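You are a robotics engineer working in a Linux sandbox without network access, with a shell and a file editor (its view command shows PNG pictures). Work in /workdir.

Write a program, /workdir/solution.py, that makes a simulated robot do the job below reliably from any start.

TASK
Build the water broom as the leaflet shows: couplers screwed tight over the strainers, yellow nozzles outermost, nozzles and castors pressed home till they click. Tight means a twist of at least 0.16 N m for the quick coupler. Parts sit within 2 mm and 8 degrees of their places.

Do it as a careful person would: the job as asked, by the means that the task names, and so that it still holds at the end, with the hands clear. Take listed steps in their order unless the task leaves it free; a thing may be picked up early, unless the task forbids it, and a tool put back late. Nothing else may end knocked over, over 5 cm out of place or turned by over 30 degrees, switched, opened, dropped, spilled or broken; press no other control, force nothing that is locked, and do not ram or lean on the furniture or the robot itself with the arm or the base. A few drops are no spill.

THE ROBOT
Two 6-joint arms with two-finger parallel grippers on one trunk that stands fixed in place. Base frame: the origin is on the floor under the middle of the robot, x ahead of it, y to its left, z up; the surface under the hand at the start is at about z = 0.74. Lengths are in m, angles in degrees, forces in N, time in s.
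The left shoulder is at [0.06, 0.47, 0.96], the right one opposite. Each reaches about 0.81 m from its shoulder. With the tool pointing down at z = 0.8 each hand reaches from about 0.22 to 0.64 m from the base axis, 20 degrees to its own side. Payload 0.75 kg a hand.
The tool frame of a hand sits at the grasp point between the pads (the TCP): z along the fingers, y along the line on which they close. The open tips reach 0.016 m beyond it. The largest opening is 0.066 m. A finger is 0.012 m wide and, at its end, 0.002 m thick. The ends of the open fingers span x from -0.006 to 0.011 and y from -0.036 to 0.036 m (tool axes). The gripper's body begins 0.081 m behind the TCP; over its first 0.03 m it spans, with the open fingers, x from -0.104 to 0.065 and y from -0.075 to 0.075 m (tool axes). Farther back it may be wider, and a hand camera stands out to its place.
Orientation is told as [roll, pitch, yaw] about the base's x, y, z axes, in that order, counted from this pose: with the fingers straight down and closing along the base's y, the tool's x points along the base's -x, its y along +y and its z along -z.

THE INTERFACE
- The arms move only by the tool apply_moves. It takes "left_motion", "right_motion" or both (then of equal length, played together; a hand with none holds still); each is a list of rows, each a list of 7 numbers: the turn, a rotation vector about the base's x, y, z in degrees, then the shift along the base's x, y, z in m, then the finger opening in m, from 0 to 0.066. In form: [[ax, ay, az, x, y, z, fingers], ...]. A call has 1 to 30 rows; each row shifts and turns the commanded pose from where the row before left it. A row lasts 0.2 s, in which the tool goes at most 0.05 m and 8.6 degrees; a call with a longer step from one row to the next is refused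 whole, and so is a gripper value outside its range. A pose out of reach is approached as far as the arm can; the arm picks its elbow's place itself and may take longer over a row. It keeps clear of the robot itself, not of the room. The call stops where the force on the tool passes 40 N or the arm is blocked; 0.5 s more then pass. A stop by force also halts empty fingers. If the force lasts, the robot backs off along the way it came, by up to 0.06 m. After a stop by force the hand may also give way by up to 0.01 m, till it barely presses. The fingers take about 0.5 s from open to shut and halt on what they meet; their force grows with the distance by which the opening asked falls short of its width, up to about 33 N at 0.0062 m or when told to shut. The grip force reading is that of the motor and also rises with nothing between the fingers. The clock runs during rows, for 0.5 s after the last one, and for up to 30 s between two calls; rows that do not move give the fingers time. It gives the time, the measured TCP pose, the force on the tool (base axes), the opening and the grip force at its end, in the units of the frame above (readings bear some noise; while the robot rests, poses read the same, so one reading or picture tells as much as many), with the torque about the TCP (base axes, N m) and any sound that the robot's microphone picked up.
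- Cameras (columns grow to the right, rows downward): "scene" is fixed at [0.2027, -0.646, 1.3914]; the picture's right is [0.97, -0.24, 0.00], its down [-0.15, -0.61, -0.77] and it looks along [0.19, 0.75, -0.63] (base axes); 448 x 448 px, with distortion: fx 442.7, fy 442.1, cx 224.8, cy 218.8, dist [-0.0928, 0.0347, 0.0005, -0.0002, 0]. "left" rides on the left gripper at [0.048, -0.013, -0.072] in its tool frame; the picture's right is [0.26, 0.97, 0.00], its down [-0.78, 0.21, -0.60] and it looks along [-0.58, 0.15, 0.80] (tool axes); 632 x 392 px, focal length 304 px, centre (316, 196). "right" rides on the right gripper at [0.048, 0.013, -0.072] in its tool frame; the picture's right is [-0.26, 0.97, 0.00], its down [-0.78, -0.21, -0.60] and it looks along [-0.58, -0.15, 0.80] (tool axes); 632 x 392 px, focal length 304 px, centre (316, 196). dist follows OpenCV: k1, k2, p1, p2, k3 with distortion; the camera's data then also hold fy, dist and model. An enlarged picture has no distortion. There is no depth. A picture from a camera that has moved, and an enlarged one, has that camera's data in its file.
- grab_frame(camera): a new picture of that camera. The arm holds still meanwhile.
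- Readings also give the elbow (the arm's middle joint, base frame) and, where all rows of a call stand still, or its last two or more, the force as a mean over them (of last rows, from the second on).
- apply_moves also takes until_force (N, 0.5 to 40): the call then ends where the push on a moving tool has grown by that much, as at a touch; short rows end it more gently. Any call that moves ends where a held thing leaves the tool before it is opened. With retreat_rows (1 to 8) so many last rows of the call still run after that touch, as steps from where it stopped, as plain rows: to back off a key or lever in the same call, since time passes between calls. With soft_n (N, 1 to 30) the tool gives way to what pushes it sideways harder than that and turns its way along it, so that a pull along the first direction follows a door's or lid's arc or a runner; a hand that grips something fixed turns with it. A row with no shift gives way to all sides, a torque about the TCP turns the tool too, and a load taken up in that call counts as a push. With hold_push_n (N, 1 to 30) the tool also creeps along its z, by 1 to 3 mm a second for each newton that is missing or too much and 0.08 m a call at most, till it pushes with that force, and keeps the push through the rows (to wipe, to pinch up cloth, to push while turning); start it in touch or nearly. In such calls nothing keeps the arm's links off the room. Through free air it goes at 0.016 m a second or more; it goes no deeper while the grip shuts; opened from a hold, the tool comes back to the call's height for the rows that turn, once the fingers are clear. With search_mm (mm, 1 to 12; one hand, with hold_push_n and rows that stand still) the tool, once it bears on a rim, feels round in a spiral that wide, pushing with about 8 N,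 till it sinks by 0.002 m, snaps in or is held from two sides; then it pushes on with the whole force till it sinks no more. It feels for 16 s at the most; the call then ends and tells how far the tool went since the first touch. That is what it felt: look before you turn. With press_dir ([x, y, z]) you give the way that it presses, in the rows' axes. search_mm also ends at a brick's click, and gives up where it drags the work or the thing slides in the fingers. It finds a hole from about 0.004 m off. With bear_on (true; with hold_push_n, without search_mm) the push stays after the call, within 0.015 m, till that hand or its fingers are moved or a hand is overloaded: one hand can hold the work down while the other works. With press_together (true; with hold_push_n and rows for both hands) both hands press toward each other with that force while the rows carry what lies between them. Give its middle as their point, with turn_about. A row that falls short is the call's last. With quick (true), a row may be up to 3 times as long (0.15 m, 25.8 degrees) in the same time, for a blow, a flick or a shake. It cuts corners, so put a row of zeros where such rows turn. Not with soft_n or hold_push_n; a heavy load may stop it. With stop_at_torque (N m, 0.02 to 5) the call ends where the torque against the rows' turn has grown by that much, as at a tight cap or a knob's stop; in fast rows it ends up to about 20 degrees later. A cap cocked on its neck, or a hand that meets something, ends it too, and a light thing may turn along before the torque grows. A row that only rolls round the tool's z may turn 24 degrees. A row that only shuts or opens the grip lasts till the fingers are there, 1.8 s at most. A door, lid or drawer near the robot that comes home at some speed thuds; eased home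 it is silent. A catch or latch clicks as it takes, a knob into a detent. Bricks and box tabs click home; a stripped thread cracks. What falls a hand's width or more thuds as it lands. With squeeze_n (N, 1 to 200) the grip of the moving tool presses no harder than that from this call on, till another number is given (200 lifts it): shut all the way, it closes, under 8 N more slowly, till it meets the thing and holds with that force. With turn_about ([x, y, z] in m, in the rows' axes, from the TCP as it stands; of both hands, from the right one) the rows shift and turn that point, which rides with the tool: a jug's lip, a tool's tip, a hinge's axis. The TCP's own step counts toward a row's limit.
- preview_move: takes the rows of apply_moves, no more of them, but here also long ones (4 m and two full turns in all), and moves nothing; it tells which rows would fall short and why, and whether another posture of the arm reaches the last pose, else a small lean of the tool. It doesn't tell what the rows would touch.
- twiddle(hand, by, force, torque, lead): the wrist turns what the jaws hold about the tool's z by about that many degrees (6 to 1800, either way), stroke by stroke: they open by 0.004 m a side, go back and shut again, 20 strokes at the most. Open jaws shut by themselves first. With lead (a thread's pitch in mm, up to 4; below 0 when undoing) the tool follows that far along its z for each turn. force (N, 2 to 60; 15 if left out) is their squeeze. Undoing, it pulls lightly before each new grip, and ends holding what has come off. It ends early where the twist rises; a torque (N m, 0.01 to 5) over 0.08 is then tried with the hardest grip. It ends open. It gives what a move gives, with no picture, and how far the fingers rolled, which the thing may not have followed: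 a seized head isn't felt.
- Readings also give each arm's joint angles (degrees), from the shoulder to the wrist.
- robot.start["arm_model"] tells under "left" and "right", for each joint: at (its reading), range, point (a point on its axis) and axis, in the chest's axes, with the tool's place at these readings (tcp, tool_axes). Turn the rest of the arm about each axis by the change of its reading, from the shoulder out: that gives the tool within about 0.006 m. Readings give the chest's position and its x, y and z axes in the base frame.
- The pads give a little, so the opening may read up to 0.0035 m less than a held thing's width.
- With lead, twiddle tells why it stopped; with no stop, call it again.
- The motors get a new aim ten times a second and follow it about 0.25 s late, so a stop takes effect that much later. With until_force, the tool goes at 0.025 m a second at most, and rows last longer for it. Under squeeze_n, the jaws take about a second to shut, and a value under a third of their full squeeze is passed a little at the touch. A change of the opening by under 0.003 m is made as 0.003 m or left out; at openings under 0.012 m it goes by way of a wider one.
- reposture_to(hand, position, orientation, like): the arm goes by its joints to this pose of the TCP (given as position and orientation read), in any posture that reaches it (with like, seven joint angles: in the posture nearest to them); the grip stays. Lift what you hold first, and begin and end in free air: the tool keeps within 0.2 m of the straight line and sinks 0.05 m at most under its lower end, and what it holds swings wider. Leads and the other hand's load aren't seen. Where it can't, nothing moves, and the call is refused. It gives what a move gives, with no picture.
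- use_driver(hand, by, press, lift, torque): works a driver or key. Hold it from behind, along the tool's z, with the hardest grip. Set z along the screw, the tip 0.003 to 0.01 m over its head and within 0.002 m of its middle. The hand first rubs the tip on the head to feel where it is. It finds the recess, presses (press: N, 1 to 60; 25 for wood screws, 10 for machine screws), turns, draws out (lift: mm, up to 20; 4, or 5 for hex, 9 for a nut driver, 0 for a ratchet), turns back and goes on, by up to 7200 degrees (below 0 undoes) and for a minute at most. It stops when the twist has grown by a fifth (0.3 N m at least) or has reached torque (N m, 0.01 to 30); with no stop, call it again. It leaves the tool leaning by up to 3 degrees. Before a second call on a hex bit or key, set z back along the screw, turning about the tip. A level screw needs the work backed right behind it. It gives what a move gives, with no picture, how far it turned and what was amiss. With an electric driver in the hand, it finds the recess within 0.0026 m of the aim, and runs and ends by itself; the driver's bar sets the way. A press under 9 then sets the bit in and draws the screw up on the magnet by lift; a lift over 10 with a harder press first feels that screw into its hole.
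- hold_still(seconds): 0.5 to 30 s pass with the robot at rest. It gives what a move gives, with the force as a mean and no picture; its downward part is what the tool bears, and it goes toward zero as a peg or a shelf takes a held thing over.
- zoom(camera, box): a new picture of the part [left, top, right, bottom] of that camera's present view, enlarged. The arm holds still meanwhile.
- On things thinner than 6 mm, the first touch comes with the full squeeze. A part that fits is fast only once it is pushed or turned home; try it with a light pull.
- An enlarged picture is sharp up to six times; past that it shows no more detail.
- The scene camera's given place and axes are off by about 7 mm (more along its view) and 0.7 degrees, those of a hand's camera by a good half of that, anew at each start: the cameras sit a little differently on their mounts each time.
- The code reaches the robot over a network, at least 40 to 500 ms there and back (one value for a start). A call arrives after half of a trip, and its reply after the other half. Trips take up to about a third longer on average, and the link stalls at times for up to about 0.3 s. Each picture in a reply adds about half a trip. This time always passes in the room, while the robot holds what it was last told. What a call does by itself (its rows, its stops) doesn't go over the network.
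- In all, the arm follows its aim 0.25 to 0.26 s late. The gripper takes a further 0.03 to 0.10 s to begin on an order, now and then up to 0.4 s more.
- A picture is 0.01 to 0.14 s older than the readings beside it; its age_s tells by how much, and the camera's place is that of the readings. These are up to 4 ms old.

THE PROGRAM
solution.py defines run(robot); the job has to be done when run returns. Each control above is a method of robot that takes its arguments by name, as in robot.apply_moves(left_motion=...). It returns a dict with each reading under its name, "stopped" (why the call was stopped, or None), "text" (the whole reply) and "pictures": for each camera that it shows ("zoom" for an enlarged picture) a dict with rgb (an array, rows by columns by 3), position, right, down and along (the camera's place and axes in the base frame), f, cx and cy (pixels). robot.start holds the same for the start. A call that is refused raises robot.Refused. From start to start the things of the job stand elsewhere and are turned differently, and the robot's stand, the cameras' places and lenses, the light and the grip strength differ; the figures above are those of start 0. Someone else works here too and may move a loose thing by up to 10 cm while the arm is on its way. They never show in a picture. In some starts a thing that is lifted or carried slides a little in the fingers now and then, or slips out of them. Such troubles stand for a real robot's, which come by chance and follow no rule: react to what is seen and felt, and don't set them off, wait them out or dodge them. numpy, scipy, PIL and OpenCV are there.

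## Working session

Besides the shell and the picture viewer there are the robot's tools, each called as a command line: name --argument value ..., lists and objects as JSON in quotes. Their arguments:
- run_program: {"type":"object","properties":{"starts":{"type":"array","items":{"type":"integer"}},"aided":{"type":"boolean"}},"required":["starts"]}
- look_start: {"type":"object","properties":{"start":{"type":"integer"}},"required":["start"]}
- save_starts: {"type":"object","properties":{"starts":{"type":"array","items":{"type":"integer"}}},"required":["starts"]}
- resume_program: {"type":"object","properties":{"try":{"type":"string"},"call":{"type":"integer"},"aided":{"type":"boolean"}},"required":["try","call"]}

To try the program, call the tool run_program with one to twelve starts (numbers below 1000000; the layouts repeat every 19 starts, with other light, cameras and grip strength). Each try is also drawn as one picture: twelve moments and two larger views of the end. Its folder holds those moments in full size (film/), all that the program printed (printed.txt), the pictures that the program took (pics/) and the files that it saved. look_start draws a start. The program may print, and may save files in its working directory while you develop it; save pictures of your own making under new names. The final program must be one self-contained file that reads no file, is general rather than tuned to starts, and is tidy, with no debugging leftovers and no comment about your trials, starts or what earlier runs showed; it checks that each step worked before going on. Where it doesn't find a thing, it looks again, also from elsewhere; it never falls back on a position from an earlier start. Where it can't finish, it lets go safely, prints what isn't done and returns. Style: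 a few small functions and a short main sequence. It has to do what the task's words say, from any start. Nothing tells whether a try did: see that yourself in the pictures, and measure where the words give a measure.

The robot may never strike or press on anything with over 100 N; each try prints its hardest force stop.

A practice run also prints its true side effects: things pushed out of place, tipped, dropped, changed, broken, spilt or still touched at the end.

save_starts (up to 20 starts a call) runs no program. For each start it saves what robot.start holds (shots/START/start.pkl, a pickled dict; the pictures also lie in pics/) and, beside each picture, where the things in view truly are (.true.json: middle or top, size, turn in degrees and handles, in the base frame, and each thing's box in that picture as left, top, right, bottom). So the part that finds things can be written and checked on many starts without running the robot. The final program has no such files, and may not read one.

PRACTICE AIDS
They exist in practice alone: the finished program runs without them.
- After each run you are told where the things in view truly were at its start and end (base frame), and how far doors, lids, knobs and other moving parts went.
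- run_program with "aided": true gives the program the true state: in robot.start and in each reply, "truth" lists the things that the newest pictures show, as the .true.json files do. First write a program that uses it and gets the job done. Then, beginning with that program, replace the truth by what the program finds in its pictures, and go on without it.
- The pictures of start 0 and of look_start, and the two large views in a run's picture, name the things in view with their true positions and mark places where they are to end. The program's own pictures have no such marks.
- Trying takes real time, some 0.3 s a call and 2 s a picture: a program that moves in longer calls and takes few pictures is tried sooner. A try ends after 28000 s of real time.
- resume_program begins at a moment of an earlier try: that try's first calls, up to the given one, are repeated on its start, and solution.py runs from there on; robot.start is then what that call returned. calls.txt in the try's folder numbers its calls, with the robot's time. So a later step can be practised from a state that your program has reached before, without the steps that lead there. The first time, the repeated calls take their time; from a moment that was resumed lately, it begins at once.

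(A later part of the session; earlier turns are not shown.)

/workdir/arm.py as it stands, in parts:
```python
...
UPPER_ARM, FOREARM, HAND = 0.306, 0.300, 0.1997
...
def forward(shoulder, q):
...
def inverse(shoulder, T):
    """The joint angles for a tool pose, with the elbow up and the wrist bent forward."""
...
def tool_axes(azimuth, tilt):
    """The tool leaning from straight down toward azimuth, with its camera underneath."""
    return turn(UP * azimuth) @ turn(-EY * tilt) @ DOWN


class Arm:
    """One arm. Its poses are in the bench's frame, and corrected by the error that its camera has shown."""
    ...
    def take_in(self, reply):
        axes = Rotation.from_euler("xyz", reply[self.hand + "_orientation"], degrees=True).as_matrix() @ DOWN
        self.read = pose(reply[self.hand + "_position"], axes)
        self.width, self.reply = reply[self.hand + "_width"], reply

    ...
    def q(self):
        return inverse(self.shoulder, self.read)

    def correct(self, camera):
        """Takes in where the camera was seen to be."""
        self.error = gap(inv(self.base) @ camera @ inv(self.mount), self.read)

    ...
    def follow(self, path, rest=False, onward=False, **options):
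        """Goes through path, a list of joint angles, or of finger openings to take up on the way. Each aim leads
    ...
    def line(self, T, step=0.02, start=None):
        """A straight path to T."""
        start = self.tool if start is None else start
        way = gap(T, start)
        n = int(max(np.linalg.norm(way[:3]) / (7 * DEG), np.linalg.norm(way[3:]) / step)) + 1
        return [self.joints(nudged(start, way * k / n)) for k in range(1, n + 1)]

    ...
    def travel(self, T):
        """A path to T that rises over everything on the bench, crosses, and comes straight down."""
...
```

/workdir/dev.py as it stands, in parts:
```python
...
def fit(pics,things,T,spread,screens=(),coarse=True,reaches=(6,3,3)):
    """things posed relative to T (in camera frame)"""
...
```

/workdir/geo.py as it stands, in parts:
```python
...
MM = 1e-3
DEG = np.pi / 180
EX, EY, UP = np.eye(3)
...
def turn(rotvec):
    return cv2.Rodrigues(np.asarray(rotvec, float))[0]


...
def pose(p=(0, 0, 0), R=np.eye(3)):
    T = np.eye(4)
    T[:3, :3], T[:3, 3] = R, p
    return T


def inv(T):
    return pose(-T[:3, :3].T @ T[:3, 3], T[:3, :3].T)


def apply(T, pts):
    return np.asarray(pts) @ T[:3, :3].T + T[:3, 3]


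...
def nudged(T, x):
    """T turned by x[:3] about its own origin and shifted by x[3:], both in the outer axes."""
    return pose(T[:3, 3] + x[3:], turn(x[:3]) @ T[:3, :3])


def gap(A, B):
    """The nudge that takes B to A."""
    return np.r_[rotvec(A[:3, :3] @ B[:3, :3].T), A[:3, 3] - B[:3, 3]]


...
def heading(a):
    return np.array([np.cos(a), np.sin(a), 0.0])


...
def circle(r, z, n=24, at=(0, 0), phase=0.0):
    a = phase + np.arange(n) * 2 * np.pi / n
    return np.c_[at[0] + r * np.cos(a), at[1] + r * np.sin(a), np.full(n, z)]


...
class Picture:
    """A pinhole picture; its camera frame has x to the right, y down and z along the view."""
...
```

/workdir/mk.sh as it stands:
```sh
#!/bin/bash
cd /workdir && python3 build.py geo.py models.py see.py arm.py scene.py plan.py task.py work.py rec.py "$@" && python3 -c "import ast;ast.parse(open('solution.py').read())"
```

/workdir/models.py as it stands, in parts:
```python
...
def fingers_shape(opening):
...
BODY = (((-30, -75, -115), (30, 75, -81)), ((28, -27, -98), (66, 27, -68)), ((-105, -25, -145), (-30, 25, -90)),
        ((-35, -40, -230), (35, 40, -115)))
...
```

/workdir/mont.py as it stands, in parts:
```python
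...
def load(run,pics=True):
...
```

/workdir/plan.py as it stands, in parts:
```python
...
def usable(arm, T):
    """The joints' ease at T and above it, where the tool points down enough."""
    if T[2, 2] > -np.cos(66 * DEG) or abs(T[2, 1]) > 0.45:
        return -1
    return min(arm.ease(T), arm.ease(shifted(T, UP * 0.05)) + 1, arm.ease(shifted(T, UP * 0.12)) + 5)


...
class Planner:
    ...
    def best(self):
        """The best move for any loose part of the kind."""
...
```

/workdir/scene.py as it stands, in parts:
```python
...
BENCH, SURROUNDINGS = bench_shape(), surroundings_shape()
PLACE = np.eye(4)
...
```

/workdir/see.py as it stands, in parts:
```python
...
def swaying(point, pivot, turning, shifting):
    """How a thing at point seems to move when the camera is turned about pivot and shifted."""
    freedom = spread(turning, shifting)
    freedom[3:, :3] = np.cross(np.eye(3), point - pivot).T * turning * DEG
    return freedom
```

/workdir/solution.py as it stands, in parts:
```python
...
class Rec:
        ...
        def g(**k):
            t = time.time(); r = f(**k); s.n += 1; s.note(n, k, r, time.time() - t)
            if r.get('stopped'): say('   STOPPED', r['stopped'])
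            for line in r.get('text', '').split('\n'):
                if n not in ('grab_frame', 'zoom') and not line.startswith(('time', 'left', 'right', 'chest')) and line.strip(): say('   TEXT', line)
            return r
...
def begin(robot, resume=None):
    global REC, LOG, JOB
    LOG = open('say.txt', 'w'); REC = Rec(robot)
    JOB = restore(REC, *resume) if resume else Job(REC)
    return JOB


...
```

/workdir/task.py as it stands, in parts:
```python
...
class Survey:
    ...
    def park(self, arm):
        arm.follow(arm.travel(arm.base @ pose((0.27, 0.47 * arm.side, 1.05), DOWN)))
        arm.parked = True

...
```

View /workdir/v/a.png

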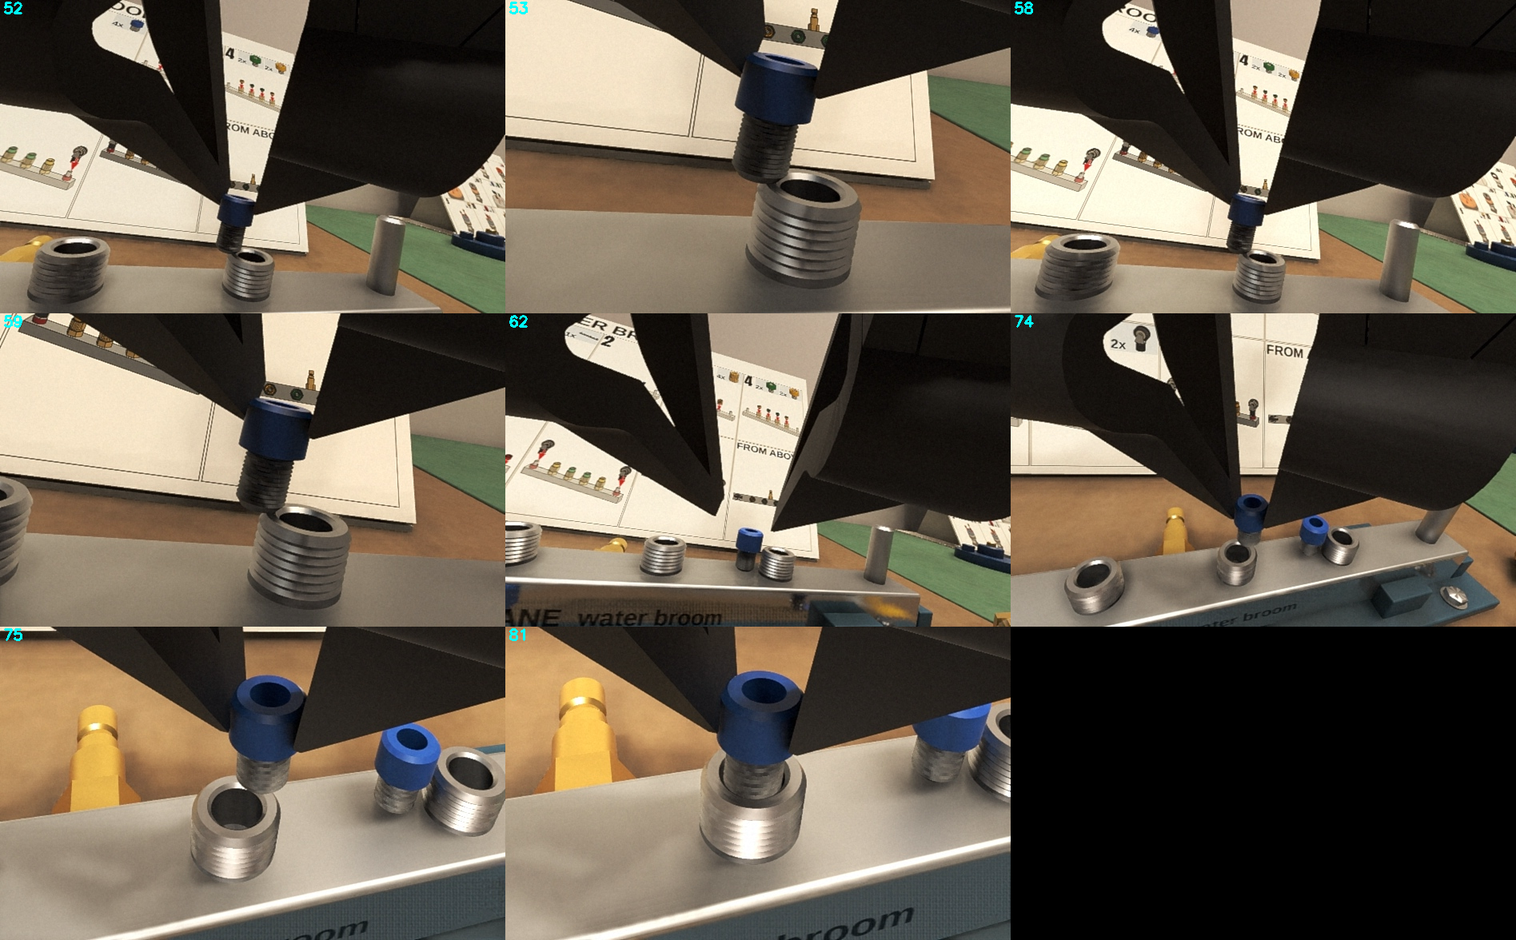

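```bash
cd /workdir && export OMP_NUM_THREADS=1 OPENBLAS_NUM_THREADS=1 && python3 - <<'E'
import glob,json
out=[]
for f in sorted(glob.glob('shots/*/**/*.true.json',recursive=True)):
    d=json.load(open(f)); d=d if isinstance(d,list) else d.get('things',d)
    for t in d:
        if 'bar' in t['name']: out.append((int(f.split('/')[1]),t.get('centre'),t.get('yaw')))
print(sorted(set(map(str,out))))
E
cat > reg1.py <<'E'
import sys,time
from dev import load,pickle,readpose,draw,tile
from scene import *
np.set_printoptions(linewidth=200,suppress=True,precision=2)
U6=np.array([1/DEG]*3+[1e3]*3)
def views(run,B):
    L=load(run); out=[]; err={h:np.zeros(6) for h in ('left','right')}; arms={}
    class R: start=L[0][2]
    arms={h:Arm(R,h) for h in err}
    for n,k,r,dt in L[1:]:
        if 'left_position' in r:
            for a in arms.values(): a.take_in(r)
        if n=='grab_frame' and k['camera']!='scene':
            a=arms[k['camera']]; a.base=inv(B); pic=Picture(r['pictures'][a.hand]); a.read=pic.read@inv(a.told_mount)
            fingers=(fingers_shape(a.width),inv(a.mount),MM); best=(0,0,None,None); rng=np.random.default_rng(0); T0=inv(a.camera)
            first=not a.error.any()
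            for j in range(30):
                F=swaying(T0[:3,3],inv(a.mount)[:3,3],3 if first else 1.5,5); T1=nudged(T0,F@rng.normal(size=6)*(j>0))
                T,share,count,H=fit([pic],[(BENCH,PLACE)],T1,swaying(T1[:3,3],inv(a.mount)[:3,3],1.2,3.5),[fingers],reaches=(6,3,3))
                if count>150 and share>best[0]: best=share,count,T,H
                if best[0]>0.7 or (count<100 and j>2): break
            if best[0]>0.62:
                a.correct(inv(best[2])); out.append(dict(n=r.get('n'),hand=a.hand,read=a.read,q=a.q,mount=a.mount,cam=inv(best[2]),H=best[3],error=a.error,share=best[0],count=best[1],tries=j))
                print(r.get('n'),a.hand,j,round(best[0],2),best[1],(a.q/DEG).round(),a.error*U6)
            else: print(r.get('n'),'fail',best[:2])
    return out
if __name__=='__main__':
    run=sys.argv[1]; B=pose([float(sys.argv[2]),float(sys.argv[3]),0.74])
    pickle.dump(views(run,B),open(f'reg_{run}.pkl','wb'))
E
(python3 reg1.py 011_start1 0.55 0.095 > r1.txt &  python3 reg1.py 011_start4 0.55 -0.005 > r4.txt; wait); cat r1.txt; echo; cat r4.txt
```

```text
[]
3 left 3 0.86 1310 [-44.  45.  46.  -1.  89.  -2.] [-4.4   2.68  1.26 -3.08 -0.15  1.57]
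4 left 0 0.86 1312 [-44.  45.  46.  -1.  89.  -2.] [-4.44  2.93  1.27 -2.19  0.1   1.95]
12 right 0 0.88 1041 [49. 52. 40. -0. 79.  1.] [-0.94  0.95  1.66  0.94 -3.15 -2.79]
13 right 0 0.88 1039 [49. 52. 40. -0. 79.  1.] [-0.9   0.97  1.68  1.09 -3.33 -2.87]
15 right 0 0.86 643 [39. 47. 41.  0. 96.  0.] [-0.53  1.52  1.74  1.07 -2.62 -2.01]
19 right 0 0.89 901 [ 56.  50.  37.  -1. 111.   1.] [-0.57  1.69  1.67  1.83 -3.6  -0.55]
23 right 0 0.9 1085 [64. 45. 47. -1. 88.  2.] [-1.04  1.18  1.72  2.74 -4.21 -1.83]
29 left 0 0.9 1019 [-51.  40.  57.   2. 106.  -7.] [-4.02  3.28  1.74 -4.72 -0.97  1.13]
33 left 0 0.86 582 [-29.  17.  87.   2.  94. -11.] [-5.    1.88  2.17 -2.52 -2.34  0.19]
37 left 0 0.79 358 [-16.  51.  35.   3. 113.  -6.] [-5.21  0.5   1.06 -2.72  1.64 -3.4 ]
39 left 0 0.88 990 [-35.  46.  43.   4. 103.  -8.] [-4.8   2.17  1.13 -2.52  0.66 -0.99]
43 fail (np.float32(0.47426733), 385)
49 fail (np.float32(0.5116359), 457)
52 left 20 0.72 358 [ -49.   61.   65.   95.   18. -101.] [-3.84  2.27  1.59  7.23 11.58 -4.23]
55 left 0 0.75 339 [ -49.   61.   66.   98.   18. -104.] [-3.51  2.45  2.04  6.17 12.67 -3.71]
58 left 0 0.75 334 [ -49.   62.   66.  104.   19. -111.] [-3.3   2.48  2.26  6.29 13.15 -3.95]
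62 left 0 0.78 549 [ -50.   55.   78.  111.   21. -119.] [-3.13  1.74  2.44  6.01 14.   -4.8 ]
65 left 3 0.86 715 [-41.  46.  81.  19.  31. -24.] [-3.62  0.56  3.58  0.66  4.37 -3.61]
71 left 0 0.88 582 [-40.  51.  74.  12.  32. -14.] [-3.88  0.86  3.31  1.94  4.69 -2.15]
74 left 0 0.78 757 [-42.  62.  47.   9.  48. -13.] [-4.6   1.71  1.86  0.45  4.18 -1.21]
77 left 0 0.77 757 [-42.  63.  47.  11.  47. -12.] [-4.55  1.87  1.92  0.71  4.3  -1.27]
80 left 0 0.75 669 [-42.  63.  47.  11.  47. -13.] [-4.64  1.11  1.92 -0.04  4.71 -1.61]
84 left 0 0.8 722 [-43.  57.  53.  11.  48. -13.] [-4.67  1.55  1.88 -0.05  4.44 -2.26]
87 left 0 0.82 695 [-51.  63.  48.   6.  44.  -6.] [-4.25  3.19  1.99  2.25  3.53  1.05]
93 left 0 0.86 379 [-51.  69.  42.   7.  44.  -6.] [-4.16  3.01  2.19  2.17  2.86  1.12]
96 left 29 0.63 447 [-41.  55.  61.  27.  41. -40.] [-4.09  2.26  2.5  -1.4   6.9  -2.67]
101 left 25 0.7 585 [-41.  56.  61.  25.  41. -39.] [-4.76  1.67  1.81  0.3   5.97 -4.31]
106 left 4 0.7 608 [-41.  56.  61.  25.  42. -39.] [-4.37  2.26  2.17 -0.38  6.21 -3.12]
111 left 29 0.69 613 [-41.  56.  61.  25.  42. -40.] [-4.18  3.06  2.32 -0.25  6.14 -2.67]
115 left 29 0.69 597 [-41.  56.  62.  26.  40. -40.] [-3.41  0.41  3.16 -4.39  4.93 -1.83]
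119 left 2 0.75 754 [-42.  50.  66.  25.  43. -40.] [-3.91  3.41  2.54 -0.23  5.64 -1.74]
123 left 1 0.85 195 [-34.  59.  59. -11.  95. 149.] [-3.64  2.8   2.91 -0.01 -6.07  1.  ]
129 fail (0, 0)
132 left 0 0.73 575 [-26.  49.  74. -26.  33.  57.] [-4.22 -0.31  3.46  3.86  1.81  3.38]
135 left 0 0.74 533 [-26.  50.  74. -27.  34.  55.] [-4.09  0.3   3.54  4.94  5.52  3.08]
140 left 0 0.78 516 [-26.  50.  74. -26.  35.  54.] [-4.12  0.33  3.6   4.77  5.51  3.17]
145 left 0 0.79 518 [-26.  50.  74. -26.  34.  53.] [-4.02  0.61  3.5   5.42  5.64  2.63]
151 left 0 0.79 515 [-26.  50.  76. -33.  30.  61.] [-3.92  0.38  3.63  6.1   6.73  2.47]
155 left 0 0.8 551 [-24.  44.  81. -32.  33.  61.] [-4.07  0.62  3.75  5.7   6.1   3.02]

3 left 0 0.85 961 [-44.  46.  46.  -1.  89.  -2.] [ 0.53  3.05 -2.68  3.28  6.46  0.26]
4 left 0 0.83 966 [-44.  46.  46.  -1.  89.  -2.] [ 0.39  3.32 -2.72  4.43  7.07  0.36]
12 right 0 0.89 883 [40. 46. 46.  0. 89.  1.] [-1.02 -0.84  1.61  2.96  0.19 -3.24]
13 right 0 0.89 872 [40. 46. 46.  0. 89.  1.] [-1.   -0.86  1.62  2.83  0.16 -3.29]
16 right 0 0.89 417 [ 29.  43.  48.   2. 100.   6.] [-1.01 -0.83  1.46  1.83 -0.28 -4.09]
19 right 0 0.89 969 [ 44.  29.  70.   4. 100.   6.] [-0.75 -1.03  1.53  2.03 -0.64 -3.25]
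25 right 0 0.9 997 [ 57.  48.  40.   3. 107.   8.] [-0.52 -1.24  1.21  1.48  0.83 -3.85]
31 left 0 0.86 966 [-60.  47.  43.   1. 103.  -6.] [ 0.72  3.15 -2.5   4.03  8.91  3.1 ]
35 left 0 0.84 844 [-46.  24.  79.   0.  94.  -5.] [-0.19  3.37 -2.37  2.26  7.42  2.57]
37 left 0 0.86 482 [-27.  43.  50.   1.  99.  -3.] [-0.74  3.18 -2.5  -0.03  4.8  -0.26]
39 left 0 0.84 893 [-43.  51.  36.   3.  96.  -3.] [ 0.31  3.23 -2.67  3.17  7.31 -0.14]
42 right 0 0.83 900 [  13.   51.   74.   30.   61. -107.] [-1.89 -0.12  2.42 -1.82 -0.6  -6.03]
48 fail (0, 0)
51 right 0 0.71 740 [ 42.  59.  52. -16.  49.  38.] [-1.04 -1.58  2.5  -0.41  2.59 -2.8 ]
56 right 0 0.72 698 [ 41.  60.  52. -13.  47.  36.] [-0.99 -1.63  2.5  -0.79  2.35 -2.81]
59 right 0 0.76 576 [ 41.  61.  53. -15.  45.  38.] [-1.63 -1.97  2.05 -0.97  3.24 -2.94]
63 right 0 0.75 781 [ 42.  55.  58. -15.  47.  38.] [-0.94 -1.53  2.63 -0.32  2.39 -3.03]
66 right 0 0.84 727 [ 83.  63.  66. -51.  87. 135.] [-0.81 -1.15  3.13 -0.48  5.3  -0.46]
74 right 0 0.88 772 [ 83.  60.  66. -51.  88. 133.] [-0.81 -0.85  3.06  0.53  5.36  0.15]
78 right 5 0.79 425 [  35.   51.   79.  105.   22. -114.] [-2.2  -1.23  2.36 -5.15  1.77 -8.43]
83 right 0 0.8 365 [  34.   52.   79.  110.   23. -120.] [-2.3  -1.74  2.33 -6.5   1.8  -8.49]
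87 right 0 0.8 342 [  35.   52.   76.  103.   22. -113.] [-2.23 -1.93  2.37 -5.67  2.88 -8.87]
92 right 0 0.79 355 [  35.   52.   75.   93.   22. -104.] [-2.1  -2.09  2.31 -5.32  2.63 -8.71]
98 right 0 0.77 465 [ 35.  53.  73.  86.  21. -97.] [-2.08 -1.44  2.22 -4.2   1.5  -7.61]
102 right 0 0.81 417 [ 33.  46.  81.  87.  22. -99.] [-2.09 -1.17  2.3  -3.89  1.26 -7.63]
106 left 0 0.79 835 [-17.  38. 104. -59.  30. 106.] [-1.08  0.75 -2.6   4.1  -1.9  -0.79]
112 left 0 0.9 270 [-18.  41.  98. -57.  33. 102.] [-0.53  0.76 -2.64  3.97 -1.78 -0.09]
115 left 16 0.71 538 [-42.  63.  50.   2.  33.  -0.] [ 1.67  1.13 -1.76  3.28  6.7  -5.77]
120 left 0 0.72 603 [-42.  63.  49.   1.  34.  -1.] [ 1.64  1.2  -1.79  3.06  6.74 -5.91]
123 left 0 0.72 521 [-42.  63.  52.   1.  29.  -0.] [ 1.77  1.18 -1.74  3.5   6.64 -5.84]
127 left 0 0.75 596 [-42.  56.  60.   1.  29.  -0.] [ 1.6   1.28 -1.81  3.8   6.71 -6.27]
130 left 0 0.81 713 [-49.  58.  58.  16.  40. -31.] [ 2.12  0.13 -1.27  3.93  7.66 -7.66]
138 left 0 0.85 515 [-49.  63.  51.  12.  41. -28.] [ 1.82  0.36 -1.61  4.43  7.67 -7.3 ]
141 left 29 0.65 732 [-40.  60.  51.   8.  45. -17.] [ 1.28  0.4  -1.93  1.41  6.81 -6.15]
145 left 0 0.71 602 [-40.  60.  53.   8.  42. -16.] [ 1.35  1.5  -2.02  2.61  7.07 -6.06]
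149 left 0 0.75 566 [-40.  60.  53.   8.  43. -15.] [ 1.33  1.55 -2.04  2.69  6.76 -5.83]
152 left 0 0.73 584 [-40.  60.  53.   8.  42. -15.] [ 1.38  1.56 -2.01  2.67  6.83 -6.06]
155 left 0 0.75 479 [-40.  61.  53.   8.  42. -16.] [ 1.42  1.83 -1.98  2.64  7.03 -5.73]
159 left 0 0.73 644 [-40.  55.  57.   8.  44. -16.] [ 1.45  1.67 -1.95  2.77  6.89 -5.82]
```

```bash
cd /workdir && export OMP_NUM_THREADS=1 OPENBLAS_NUM_THREADS=1 && cat > reg2.py <<'E'
from dev import pickle,least_squares
from scene import *
np.set_printoptions(linewidth=200,suppress=True,precision=2)
U6=np.array([1/DEG]*3+[1e3]*3)
def grav(q):
    sh=np.zeros(3); T=forward(sh,q); a=q[1]; b=q[1]+q[2]
    z=T[:3,2]; h=heading(q[0]); axis=lambda k:(lambda d:gap(forward(sh,q+np.eye(6)[k]*1e-5),T)/1e-5)(0)[:3]
    m=np.cross(z*0.1,-UP)
    return np.array([0,np.sin(a)*0.5+np.sin(b)*0.35+m@axis(1),np.sin(b)*0.35+m@axis(2),m@axis(3),m@axis(4),0])
for run,B in (('011_start1',(0.55,0.095,0.74)),('011_start4',(0.55,-0.005,0.74))):
  V=pickle.load(open(f'reg_{run}.pkl','rb'))
  for hand in ('left','right'):
    v=[x for x in V if x['hand']==hand and x['share']>0.69]; sh=np.array([0.06,0.47 if hand=='left' else -0.47,0.96])
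    if len(v)<10: continue
    for x in v: x['g']=grav(x['q'])
    for name,sig in (('const',dict(e=1)),('joints',dict(d=1)),('j+mount',dict(d=1,m=1)),('j+m+base',dict(d=1,m=1,b=1)),('j+m+b+grav',dict(d=1,m=1,b=1,g=1))):
        S=np.r_[np.ones(6)*3*DEG*sig.get('d',0),np.r_[np.ones(3)*0.6*DEG,np.ones(3)*3*MM]*sig.get('m',0),np.r_[np.ones(3)*2*DEG,np.ones(3)*10*MM]*sig.get('b',0),np.r_[0,2,2,8,8,0]*DEG*sig.get('g',0),np.r_[np.ones(3)*3*DEG,np.ones(3)*8*MM]*sig.get('e',0)]
        def res(z,full=False):
            p=z*S; out=[]
            for x in v:
                T=nudged(pose(sh),p[12:18])@forward(np.zeros(3),x['q']+p[:6]+p[18:24]*x['g']); T=nudged(T,p[24:30])@nudged(np.eye(4),p[6:12])
                out.append(gap(pose(B)@x['cam']@inv(x['mount']),T)*U6)
            return np.array(out) if full else np.r_[(np.array(out)/[.4,.4,.4,1,1,1]).ravel(),z]
        z=least_squares(res,np.zeros(30)).x; p=z*S
        print(run,hand,name,'rms',res(z,True).std(0),'d',p[:6]/DEG,'m',p[6:12]*U6,'b',p[12:18]*U6,'g',p[18:24]/DEG)
E
python3 reg2.py
```

```text
011_start1 left const rms [0.5  1.05 0.84 3.46 4.34 2.6 ] d [0. 0. 0. 0. 0. 0.] m [0. 0. 0. 0. 0. 0.] b [0. 0. 0. 0. 0. 0.] g [0. 0. 0. 0. 0. 0.]
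011_start1 left joints rms [0.39 0.73 0.43 1.26 1.82 1.37] d [ 1.37 -0.49  0.86 -4.47 -0.99  0.45] m [0. 0. 0. 0. 0. 0.] b [0. 0. 0. 0. 0. 0.] g [0. 0. 0. 0. 0. 0.]
011_start1 left j+mount rms [0.33 0.75 0.32 1.16 1.22 1.13] d [ 1.19 -0.51  0.6  -4.13 -0.67  0.11] m [ 0.78 -0.79  0.    1.84  1.31  1.47] b [0. 0. 0. 0. 0. 0.] g [0. 0. 0. 0. 0. 0.]
011_start1 left j+m+base rms [0.3  0.68 0.39 0.99 0.9  0.84] d [ 0.95  0.12 -0.4  -3.99 -0.58  0.39] m [ 0.42 -0.63  0.02  1.43  0.8   1.61] b [-0.46  0.46  0.42 -3.36  2.23  1.29] g [0. 0. 0. 0. 0. 0.]
011_start1 left j+m+b+grav rms [0.31 0.68 0.38 1.01 0.89 0.84] d [ 0.95 -0.24 -0.53 -3.97 -0.55  0.38] m [ 0.43 -0.56  0.02  1.36  0.69  1.18] b [-0.4   0.59  0.42 -3.36  2.12  0.12] g [ 0.    0.18  0.48 -3.77 -1.38  0.  ]
011_start4 left const rms [0.93 1.06 0.4  0.99 2.81 3.51] d [0. 0. 0. 0. 0. 0.] m [0. 0. 0. 0. 0. 0.] b [0. 0. 0. 0. 0. 0.] g [0. 0. 0. 0. 0. 0.]
011_start4 left joints rms [0.35 0.54 0.13 1.24 1.85 1.22] d [ 0.89  1.06 -1.56 -0.99  2.51  3.48] m [0. 0. 0. 0. 0. 0.] b [0. 0. 0. 0. 0. 0.] g [0. 0. 0. 0. 0. 0.]
011_start4 left j+mount rms [0.15 0.5  0.35 1.01 1.31 1.25] d [ 0.54  0.98 -1.5  -0.45  2.3   2.8 ] m [0.81 0.31 0.11 0.71 2.43 0.52] b [0. 0. 0. 0. 0. 0.] g [0. 0. 0. 0. 0. 0.]
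011_start4 left j+m+base rms [0.19 0.52 0.11 0.66 0.36 0.96] d [ 0.18  0.21 -0.01 -0.79  1.88  2.82] m [ 0.14 -0.21  0.11  2.19  1.41  1.75] b [-0.18  0.44  0.08  8.37  0.17  4.27] g [0. 0. 0. 0. 0. 0.]
011_start4 left j+m+b+grav rms [0.22 0.46 0.11 0.67 0.36 0.96] d [ 0.19  0.08 -0.23 -0.8   1.97  2.84] m [ 0.11 -0.13  0.11  1.98  1.74  0.17] b [-0.12  0.53  0.09  8.   -0.2   2.49] g [-0.    0.03  0.63 -3.76 -6.37  0.  ]
011_start4 right const rms [0.61 0.49 0.51 3.   1.71 2.81] d [0. 0. 0. 0. 0. 0.] m [0. 0. 0. 0. 0. 0.] b [0. 0. 0. 0. 0. 0.] g [0. 0. 0. 0. 0. 0.]
011_start4 right joints rms [0.23 0.41 0.31 0.53 0.38 0.6 ] d [ 0.61  0.38  0.12 -1.93 -0.66 -1.04] m [0. 0. 0. 0. 0. 0.] b [0. 0. 0. 0. 0. 0.] g [0. 0. 0. 0. 0. 0.]
011_start4 right j+mount rms [0.17 0.35 0.17 0.52 0.45 0.46] d [ 0.61  0.41  0.06 -1.99 -0.65 -0.97] m [-0.41 -0.13 -0.04  0.47 -0.03 -0.1 ] b [0. 0. 0. 0. 0. 0.] g [0. 0. 0. 0. 0. 0.]
011_start4 right j+m+base rms [0.17 0.34 0.16 0.52 0.43 0.37] d [ 0.36 -0.04  0.36 -1.98 -0.66 -1.  ] m [-0.52 -0.26 -0.04  0.61 -0.47  0.05] b [-0.26  0.15  0.16  0.03  1.88  0.29] g [0. 0. 0. 0. 0. 0.]
011_start4 right j+m+b+grav rms [0.17 0.33 0.16 0.52 0.39 0.33] d [ 0.32 -0.24  0.39 -2.   -0.69 -1.04] m [-0.53 -0.2  -0.04  0.62 -0.62 -0.13] b [-0.17  0.06  0.14 -0.37  2.48 -0.38] g [ 0.    0.36 -0.03  1.49 -2.37  0.  ]
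```

```bash
cd /workdir && cat > e4.py <<'E'
def run(robot):
    job = begin(robot); rng = np.random.default_rng(1); out = []
    L, R = job.arms
    for arm, other in ((L, R), (R, L)):
        job.park(other)
        arm.follow(arm.travel(arm.base @ pose((0.4, 0.1 * arm.side, 0.95), tool_axes(-0.8 * arm.side, 0.3))))
        n = 0
        while n < 130:
            p = np.array([rng.uniform(0.23, 0.45), rng.uniform(-0.3, 0.45), rng.choice([0.76, 0.8, 0.88])])
            T = pose(p, tool_axes(rng.uniform(-np.pi, np.pi), rng.uniform(0, 66) * DEG) @ turn(UP * np.pi * rng.integers(2)))
            w = p - HAND * T[:3, 2]
            if usable(arm, arm.base @ T) <= 0 or w[0] > 0.22: continue
            n += 1
            q0, q1 = arm.q, inverse(arm.shoulder, T); P = [forward(arm.shoulder, q) for q in np.linspace(q0, q1, 13)]
            rows = [[*(g[:3] / DEG).tolist(), *g[3:].tolist(), 0.03] for g in (gap(a, b) for a, b in zip(P[1:], P))]
            try: t = REC.r.preview_move(**{arm.hand + '_motion': rows})['text']
            except robot.Refused as e: t = 'refused ' + str(e)
            out.append((arm.hand, P, t))
    pickle.dump(out, open('prev.pkl', 'wb'))
E
./mk.sh e4.py
```

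```text
(no output)
```

run_program --starts '[4]'

```text
start 4: the program ran to its end; ended at 37 s after 264 calls; force stops 0; side effects: none; picture: runs/012_start4/film.png
truly, at the start (base frame, m): jet strainer middle [0.301, -0.059, 0.75], turned 33.0 degrees; jet strainer middle [0.501, 0.019, 0.75], turned -61.0 degrees; jet strainer middle [0.475, 0.235, 0.75], turned 33.0 degrees; jet strainer middle [0.492, -0.268, 0.75], turned -134.0 degrees; height spacer middle [0.497, 0.097, 0.747], turned 172.0 degrees; height spacer middle [0.337, -0.187, 0.747], turned -93.0 degrees; quick coupler middle [0.339, -0.237, 0.753], turned -176.0 degrees; quick coupler middle [0.351, 0.213, 0.753], turned -10.0 degrees; quick coupler middle [0.3, -0.15, 0.753], turned -68.0 degrees; quick coupler middle [0.486, 0.148, 0.753], turned 171.0 degrees; yellow nozzle middle [0.351, 0.114, 0.75], turned 21.0 degrees; green nozzle middle [0.345, 0.067, 0.75], turned -62.0 degrees; green nozzle middle [0.349, 0.016, 0.75], turned 127.0 degrees; yellow nozzle middle [0.565, -0.226, 0.75], turned -162.0 degrees; swivel castor middle [0.436, -0.003, 0.752], turned -57.0 degrees; swivel castor middle [0.391, -0.137, 0.769], turned 68.0 degrees
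truly, at the end (base frame, m): jet strainer middle [0.301, -0.059, 0.75], turned 33.0 degrees; jet strainer middle [0.501, 0.019, 0.75], turned -61.0 degrees; jet strainer middle [0.475, 0.235, 0.75], turned 33.0 degrees; jet strainer middle [0.492, -0.268, 0.75], turned -134.0 degrees; height spacer middle [0.497, 0.097, 0.747], turned 172.0 degrees; height spacer middle [0.337, -0.187, 0.747], turned -93.0 degrees; quick coupler middle [0.339, -0.237, 0.753], turned -176.0 degrees; quick coupler middle [0.351, 0.213, 0.753], turned -10.0 degrees; quick coupler middle [0.3, -0.15, 0.753], turned -68.0 degrees; quick coupler middle [0.486, 0.148, 0.753], turned 171.0 degrees; yellow nozzle middle [0.351, 0.114, 0.75], turned 21.0 degrees; green nozzle middle [0.345, 0.067, 0.75], turned -62.0 degrees; green nozzle middle [0.349, 0.016, 0.75], turned 127.0 degrees; yellow nozzle middle [0.565, -0.226, 0.75], turned -162.0 degrees; swivel castor middle [0.436, -0.003, 0.752], turned -57.0 degrees; swivel castor middle [0.391, -0.137, 0.769], turned 68.0 degrees
```

```bash
cd /workdir && cat > an4.py <<'E'
import pickle,re,collections
from scene import *
np.set_printoptions(linewidth=200,suppress=True,precision=3)
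D=pickle.load(open('runs/012_start4/prev.pkl','rb'))
print(collections.Counter(re.sub(r'[\d.]+','#',t)[:150] for h,P,t in D).most_common(8))
im=np.full((800,900,3),255,np.uint8)
def px(w,off=0): return int(450-w[1]*800), int(380-w[0]*1200)+off
for h,P,t in D:
    rows=[int(x) for x in re.findall(r"row (\d+): the arm would meet",t)]
    for k,T in enumerate(P):
        w=T[:3,3]-HAND*T[:3,2]
        if rows and k>rows[0]: break
        bad=rows and k==rows[0]
        if k>6 or bad:
            cv2.circle(im,px(w),3 if bad else 1,(255,0,0) if bad else (0,150,0) if h=='left' else (0,0,255),-1)
            cv2.circle(im,(px(w)[0],int(780-(w[2]-0.8)*1000)),3 if bad else 1,(255,0,0) if bad else (0,150,0),-1) if w[0]<0.16 else 0
        if bad: print(h,k,'wrist',w,'q',(inverse(np.array([0.06,0.47*(1 if h=='left' else -1),0.96]),T)/DEG).round(),re.findall(r"short by ([\d.]+) m",t)[:1])
for x in (0,0.1,0.2): cv2.line(im,px((x,-.6)),px((x,.6)),(180,180,180))
for y in (-.4,-.2,0,.2,.4): cv2.line(im,px((-.05,y)),px((.3,y)),(180,180,180))
cv2.imwrite('v/a.png',im[...,::-1])
E
python3 an4.py
```

```text
[('every row is in reach', 150), ("right hand would fall short: row # (row #: the arm would meet the robot's body; short by # m and # degrees; no clear posture reaches the last pose fro", 26), ("left hand would fall short: row # (row #: the arm would meet the robot's body; short by # m and # degrees; no clear posture reaches the last pose from", 24), ("right hand would fall short: row #, # (row #: the arm would meet the robot's body; short by # m and # degrees; no clear posture reaches the last pose ", 14), ("left hand would fall short: row #, # (row #: the arm would meet the robot's body; short by # m and # degrees; no clear posture reaches the last pose f", 13), ("left hand would fall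 short: row #, #, # (row #: the arm would meet the robot's body; short by # m and # degrees; no clear posture reaches the last pos", 11), ("right hand would fall short: row #, #, # (row #: the arm would meet the robot's body; short by # m and # degrees; no clear posture reaches the last po", 11), ("left hand would fall short: row #, #, #, # (row #: the arm would meet the robot's body; short by # m and # degrees; no clear posture reaches the last ", 4)]
left 12 wrist [0.152 0.12  0.955] q [-75.  38. 107.  78.  28.  64.] ['0.014']
left 10 wrist [0.195 0.166 0.941] q [-66.  38. 113.  85.  34.  28.] ['0.013']
left 12 wrist [ 0.128 -0.001  0.95 ] q [ -82.   53.   76.   46.   65. -123.] ['0.008']
left 12 wrist [0.176 0.507 0.91 ] q [  18.   38.  155. -127.   64.   12.] ['0.009']
left 12 wrist [0.178 0.384 0.957] q [ -36.   17.  152. -149.   29.  171.] ['0.009']
left 11 wrist [0.215 0.293 0.948] q [-49.  27. 134.  86.  22.  32.] ['0.007']
left 12 wrist [0.174 0.234 0.89 ] q [-64.  43. 127. 158.  40.   5.] ['0.051']
left 10 wrist [0.211 0.014 0.945] q [-72.  55.  75.  60.  31.  68.] ['0.004']
left 12 wrist [ 0.169 -0.028  0.944] q [-78.  60.  65.  28.  55. -99.] ['0.02']
left 12 wrist [0.115 0.241 0.95 ] q [ -77.   27.  134.   78.   42. -151.] ['0.02']
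left 11 wrist [0.15  0.12  0.924] q [ -76.   43.  106.   46.   55. -136.] ['0.012']
left 9 wrist [0.161 0.063 0.939] q [-76.  47.  92.  51.  70.  22.] ['0.006']
left 11 wrist [0.177 0.038 0.951] q [-75.  49.  85.  40.  30.  95.] ['0.009']
left 12 wrist [0.172 0.077 0.927] q [ -74.   48.   95.  138.   17. -148.] ['0.007']
left 12 wrist [0.204 0.106 0.905] q [-68.  49.  99.  96.  27.  50.] ['0.007']
left 10 wrist [0.167 0.009 0.945] q [-77.  54.  77.  34.  84.  27.] ['0.007']
left 9 wrist [0.145 0.215 0.94 ] q [-72.  32. 127.  89.  53.   3.] ['0.012']
left 10 wrist [0.148 0.156 0.885] q [ -74.   47.  113.   57.   63. -142.] ['0.006']
left 10 wrist [0.147 0.216 0.897] q [-71.  41. 126.  99.  53.   0.] ['0.021']
left 12 wrist [ 0.185 -0.087  0.932] q [-77.  74.  39.  26.  85.  52.] ['0.022']
left 11 wrist [0.18  0.179 0.92 ] q [-68.  40. 117.  48.  67.  16.] ['0.007']
left 11 wrist [0.166 0.111 0.916] q [ -74.   46.  103.  123.   25. -140.] ['0.008']
left 12 wrist [0.191 0.399 0.992] q [-28.   5. 151.  22.  10. 146.] ['0.026']
left 12 wrist [0.191 0.167 0.953] q [ -67.   35.  114.   28.   32. -106.] ['0.011']
left 10 wrist [0.144 0.291 0.838] q [-65.  56. 135. 123.  83. -13.] ['0.016']
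left 12 wrist [0.126 0.211 0.928] q [ -76.   34.  127.  113.   40. -158.] ['0.016']
left 12 wrist [0.161 0.42  0.863] q [-26.  57. 152. 170.  87.  -6.] ['0.026']
left 10 wrist [0.163 0.327 0.85 ] q [-54.  54. 140. 115.  76. 130.] ['0.004']
left 12 wrist [0.187 0.33  0.959] q [-48.  20. 144.  90.  34.  27.] ['0.006']
left 10 wrist [ 0.118 -0.023  0.936] q [ -83.   58.   70.   56.   70. -108.] ['0.011']
left 12 wrist [0.168 0.302 0.876] q [-57.  45. 138. 141.  57.  -3.] ['0.015']
left 11 wrist [0.16  0.151 0.884] q [-73.  48. 111.  96.  52.  17.] ['0.014']
left 11 wrist [0.151 0.103 0.869] q [-76.  54. 100.  81.  61.  22.] ['0.013']
left 8 wrist [0.17  0.088 0.937] q [-74.  45.  98.  49.  61.  14.] ['0.005']
left 11 wrist [0.156 0.113 0.906] q [-75.  47. 104. 109.  49.  22.] ['0.018']
left 11 wrist [0.192 0.078 0.866] q [-71.  58.  91.  42.  81.  19.] ['0.006']
left 12 wrist [0.201 0.085 0.911] q [-70.  50.  94.  64.  45.  53.] ['0.009']
left 12 wrist [0.193 0.31  0.891] q [-50.  41. 137.  74.  50.   2.] ['0.007']
left 10 wrist [0.168 0.051 0.915] q [-76.  52.  88.  58.  60.  32.] ['0.015']
left 10 wrist [0.132 0.309 0.868] q [-66.  48. 142. 118.  70. -17.] ['0.019']
left 8 wrist [0.19  0.187 0.927] q [-65.  38. 118.  37.  61.  -1.] ['0.033']
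left 11 wrist [ 0.187 -0.06   0.883] q [-77.  74.  49.  90.  25.  63.] ['0.023']
left 12 wrist [0.168 0.203 0.965] q [-68.  28. 123. 120.  10.  47.] ['0.004']
left 12 wrist [0.197 0.208 0.949] q [ -62.   32.  121. -151.   17.  -19.] ['0.019']
left 12 wrist [0.161 0.191 0.874] q [ -70.   48.  119.   82.   56. -163.] ['0.006']
left 11 wrist [ 0.146 -0.049  0.888] q [ -81.   69.   57.   67.   59. -110.] ['0.004']
left 12 wrist [0.183 0.294 0.87 ] q [-55.  47. 135.  75.  56.  -2.] ['0.004']
left 12 wrist [0.189 0.125 0.953] q [ -70.   39.  105.   25.   38. -108.] ['0.01']
left 12 wrist [0.151 0.45  1.05 ] q [ -12.  -29.  155.  -22.   25. -145.] ['0.011']
left 9 wrist [0.145 0.272 0.935] q [-67.  29. 138.  76.  52.  -8.] ['0.022']
left 11 wrist [0.166 0.181 0.905] q [ -70.   42.  118.  140.   36. -157.] ['0.006']
left 9 wrist [0.165 0.208 0.917] q [-68.  38. 124.  96.  51.  -0.] ['0.007']
left 10 wrist [0.173 0.093 0.953] q [-73.  42.  99.  34.  55.  31.] ['0.003']
left 11 wrist [ 0.203 -0.037  0.937] q [-74.  63.  59.  37.  29. 110.] ['0.023']
left 12 wrist [0.138 0.208 0.906] q [ -73.   40.  125.   63.   48. -160.] ['0.017']
right 11 wrist [0.152 0.032 0.939] q [ 80.  60.  65. -41.  57. 100.] ['0.016']
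right 12 wrist [ 0.172 -0.261  0.934] q [  62.   31.  134. -116.   19.  151.] ['0.011']
right 11 wrist [ 0.148 -0.166  0.892] q [ 74.  45. 115. -87.  51. 149.] ['0.004']
right 12 wrist [ 0.164 -0.404  0.886] q [ 32.  47. 153. 170.  84.  -4.] ['0.026']
right 10 wrist [ 0.133 -0.234  0.962] q [ 73.  25. 132. -67.  45. -16.] ['0.01']
right 11 wrist [ 0.218 -0.189  0.936] q [  61.   37.  115. -139.   16.  -17.] ['0.006']
right 10 wrist [ 0.168 -0.077  0.947] q [ 75.  45.  95. -68.  32. -51.] ['0.028']
right 12 wrist [ 0.204 -0.152  0.953] q [ 66.  37. 110. -22.  40. -52.] ['0.005']
right 11 wrist [ 0.209 -0.021  0.923] q [ 72.  57.  77. -74.  20. -75.] ['0.021']
right 12 wrist [0.215 0.032 0.924] q [ 73.  64.  59. -17.  87. 155.] ['0.012']
right 12 wrist [0.19  0.063 0.896] q [ 76.  73.  48. -31.  95. -38.] ['0.016']
right 11 wrist [ 0.162 -0.078  0.95 ] q [ 75.  44.  96. -44.  38. 100.] ['0.019']
right 11 wrist [ 0.138 -0.218  0.86 ] q [  73.   50.  125. -137.   62.    0.] ['0.039']
right 12 wrist [ 0.169 -0.223  0.911] q [  66.   38.  126. -138.   28.  164.] ['0.01']
right 12 wrist [ 0.158 -0.308  0.938] q [  59.   27.  143. -141.   19.  166.] ['0.04']
right 10 wrist [ 0.192 -0.147  0.949] q [ 68.  38. 110. -75.  30. -39.] ['0.017']
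right 9 wrist [ 0.156 -0.089  0.943] q [ 76.  44.  99. -49.  54. -24.] ['0.015']
right 12 wrist [ 0.214 -0.184  0.958] q [ 62.  34. 115. -12.  34. 116.] ['0.012']
right 12 wrist [ 0.181 -0.231  0.942] q [ 63.  31. 127. -91.  11. 117.] ['0.018']
right 12 wrist [0.207 0.034 0.95 ] q [  74.   61.   60.  -24.   20. -148.] ['0.006']
right 11 wrist [ 0.226 -0.123  0.9  ] q [ 65.  50. 100. -25.  73. 151.] ['0.015']
right 10 wrist [ 0.13  -0.103  0.879] q [ 79.  52. 102. -81.  61. 135.] ['0.015']
right 11 wrist [ 0.128 -0.183  0.893] q [ 77.  44. 120. -75.  53. 152.] ['0.008']
right 10 wrist [ 0.144 -0.194  0.954] q [ 73.  31. 123. -71.  47. -19.] ['0.016']
right 12 wrist [ 0.181 -0.129  0.942] q [ 70.  40. 107. -48.  30. 104.] ['0.007']
right 12 wrist [ 0.157 -0.16   0.96 ] q [  73.   33.  115. -103.   13.  -59.] ['0.029']
right 12 wrist [0.164 0.056 0.876] q [ 79.  73.  53. -68.  56. 113.] ['0.005']
right 12 wrist [0.12  0.095 0.929] q [ 84.  73.  40. -56.  56.  93.] ['0.02']
right 11 wrist [ 0.226 -0.312  0.891] q [ 44.  41. 133. 143.  52.  -0.] ['0.037']
right 12 wrist [ 0.211 -0.049  0.92 ] q [ 70.  53.  84. -22.  92. -19.] ['0.008']
right 11 wrist [ 0.174 -0.013  0.957] q [ 76.  52.  78. -31.  49.  93.] ['0.011']
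right 12 wrist [ 0.191 -0.082  0.944] q [ 71.  45.  95. -35.  26.  69.] ['0.007']
right 9 wrist [ 0.156 -0.109  0.897] q [ 75.  49. 103. -66.  63. -11.] ['0.006']
right 12 wrist [ 0.174 -0.386  0.893] q [ 37.  43. 150. 161.  74.  -5.] ['0.028']
right 8 wrist [ 0.147 -0.169  0.953] q [ 74.  33. 118. -52.  56.  -5.] ['0.011']
right 10 wrist [ 0.149 -0.114  0.917] q [  76.   45.  105. -111.   49.  -14.] ['0.028']
right 11 wrist [ 0.196 -0.123  0.95 ] q [ 69.  40. 104. -54.  25. -76.] ['0.021']
right 11 wrist [0.113 0.062 0.919] q [ 84.  67.  56. -52.  84. 117.] ['0.011']
right 12 wrist [ 0.177 -0.183  0.929] q [ 68.  38. 118. -42.  47. 149.] ['0.015']
right 12 wrist [ 0.193 -0.116  0.949] q [ 69.  41. 103. -34.  34. -82.] ['0.01']
right 10 wrist [ 0.136 -0.025  0.957] q [ 80.  49.  84. -63.  50. -46.] ['0.015']
right 11 wrist [ 0.114 -0.19   0.924] q [  79.   37.  123. -113.   46.  151.] ['0.015']
right 12 wrist [0.108 0.079 0.883] q [ 85.  75.  47. -53.  77. 120.] ['0.019']
right 12 wrist [ 0.179 -0.356  0.979] q [  44.   11.  148.  157.    6. -162.] ['0.004']
right 10 wrist [ 0.166 -0.058  0.957] q [ 76.  46.  91. -72.  43. -43.] ['0.013']
right 10 wrist [ 0.135 -0.295  0.912] q [  67.   35.  142. -122.   62.    6.] ['0.021']
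right 12 wrist [ 0.206 -0.045  0.853] q [ 71.  64.  81. -34.  91. 159.] ['0.011']
right 12 wrist [ 0.184 -0.301  0.933] q [  54.   29.  139. -124.   41.  -13.] ['0.008']
right 12 wrist [ 0.188 -0.086  0.94 ] q [ 72.  45.  96. -42.  22.  72.] ['0.006']
right 10 wrist [0.194 0.04  0.912] q [ 75.  66.  58. -79.  33. -55.] ['0.008']
right 12 wrist [ 0.201 -0.097  0.953] q [ 69.  43.  98. -76.  25. -73.] ['0.012']
right 12 wrist [0.211 0.005 0.95 ] q [  72.   57.   69.   -4.   36. -169.] ['0.01']
right 11 wrist [ 0.219 -0.123  0.945] q [ 65.  42. 102. -60.  27. -67.] ['0.011']
right 12 wrist [ 0.178 -0.265  0.916] q [  60.   35.  133. -153.   44.   -6.] ['0.017']
right 10 wrist [ 0.189 -0.064  0.923] q [ 72.  50.  90. -32.  71. -21.] ['0.015']
```

View /workdir/v/a.png

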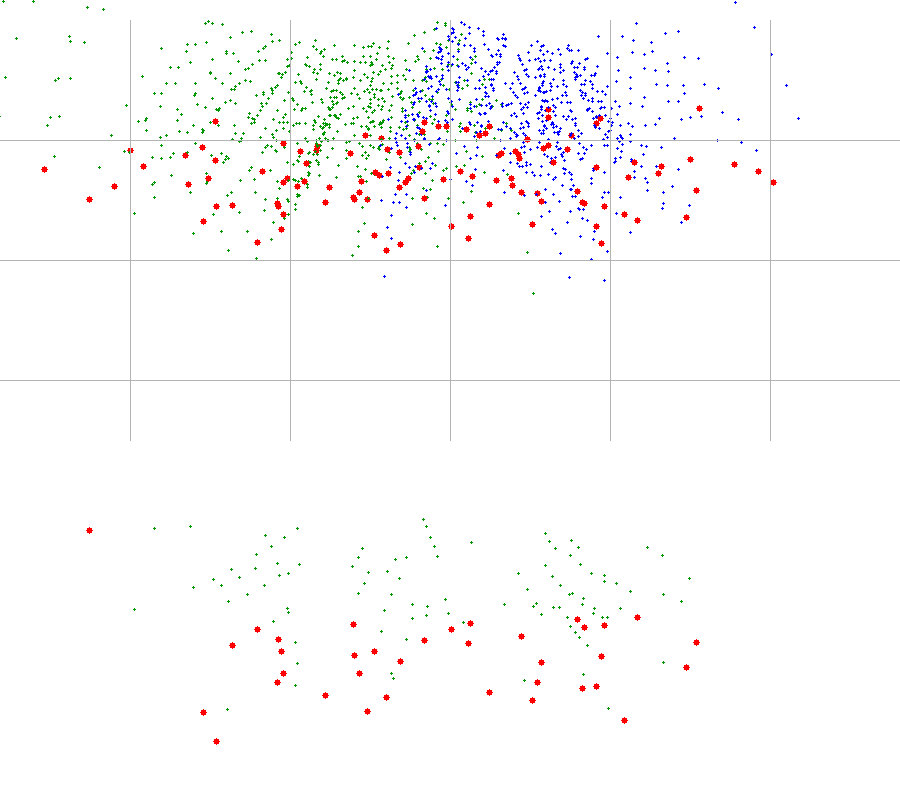

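```bash
cd /workdir && cat > an5.py <<'E'
import pickle,re,collections
from scene import *
np.set_printoptions(linewidth=200,suppress=True,precision=3)
D=pickle.load(open('runs/012_start4/prev.pkl','rb'))
S=[]
for h,P,t in D:
    rows=[int(x) for x in re.findall(r"row (\d+): the arm would meet",t)]
    for k,T in enumerate(P):
        if rows and k>rows[0]: break
        if k>5: S.append((T,bool(rows and k==rows[0])))
bad=np.array([b for T,b in S]); print(len(S),bad.sum())
corners=np.array([c for lo,hi in BODY for c in itertools.product(*zip(lo,hi))])*MM
res=[]
for name,pts in (('body',corners),('d405+wrist',np.array([(-0.105,0,-0.145),(0,0,-0.2)])),('2',np.array([(-0.1,0.03,-0.15),(-0.1,-0.03,-0.15),(0,0.07,-0.1),(0,-0.07,-0.1),(0,0,-0.22)]))):
  W=np.array([apply(T,pts) for T,b in S])
  for X in np.arange(0.0,0.16,0.01):
    for Z in np.arange(0.78,1.0,0.01):
        d=np.hypot(np.maximum(W[...,0]-X,0),np.maximum(W[...,2]-Z,0)).min(1)
        thr=np.sort(d[bad])[-2]; res.append(((d[~bad]<=thr).sum(),name,round(X,2),round(Z,2),round(thr,3),round(d[bad].max(),3)))
for r in sorted(res)[:8]: print(r)
for n in ('body','d405+wrist','2'): print(min(r for r in res if r[1]==n))
E
python3 an5.py
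```

```text
1719 110
(np.int64(127), 'body', np.float64(0.01), np.float64(0.78), np.float64(0.159), np.float64(0.166))
(np.int64(130), 'body', np.float64(0.0), np.float64(0.78), np.float64(0.168), np.float64(0.175))
(np.int64(130), 'body', np.float64(0.03), np.float64(0.79), np.float64(0.137), np.float64(0.143))
(np.int64(134), 'body', np.float64(0.02), np.float64(0.79), np.float64(0.147), np.float64(0.153))
(np.int64(138), 'body', np.float64(0.02), np.float64(0.78), np.float64(0.151), np.float64(0.156))
(np.int64(143), 'body', np.float64(0.04), np.float64(0.8), np.float64(0.125), np.float64(0.131))
(np.int64(144), 'body', np.float64(0.01), np.float64(0.79), np.float64(0.156), np.float64(0.162))
(np.int64(147), 'body', np.float64(0.03), np.float64(0.8), np.float64(0.135), np.float64(0.14))
(np.int64(127), 'body', np.float64(0.01), np.float64(0.78), np.float64(0.159), np.float64(0.166))
(np.int64(585), 'd405+wrist', np.float64(0.1), np.float64(0.88), np.float64(0.127), np.float64(0.138))
(np.int64(356), '2', np.float64(0.1), np.float64(0.78), np.float64(0.138), np.float64(0.175))
```

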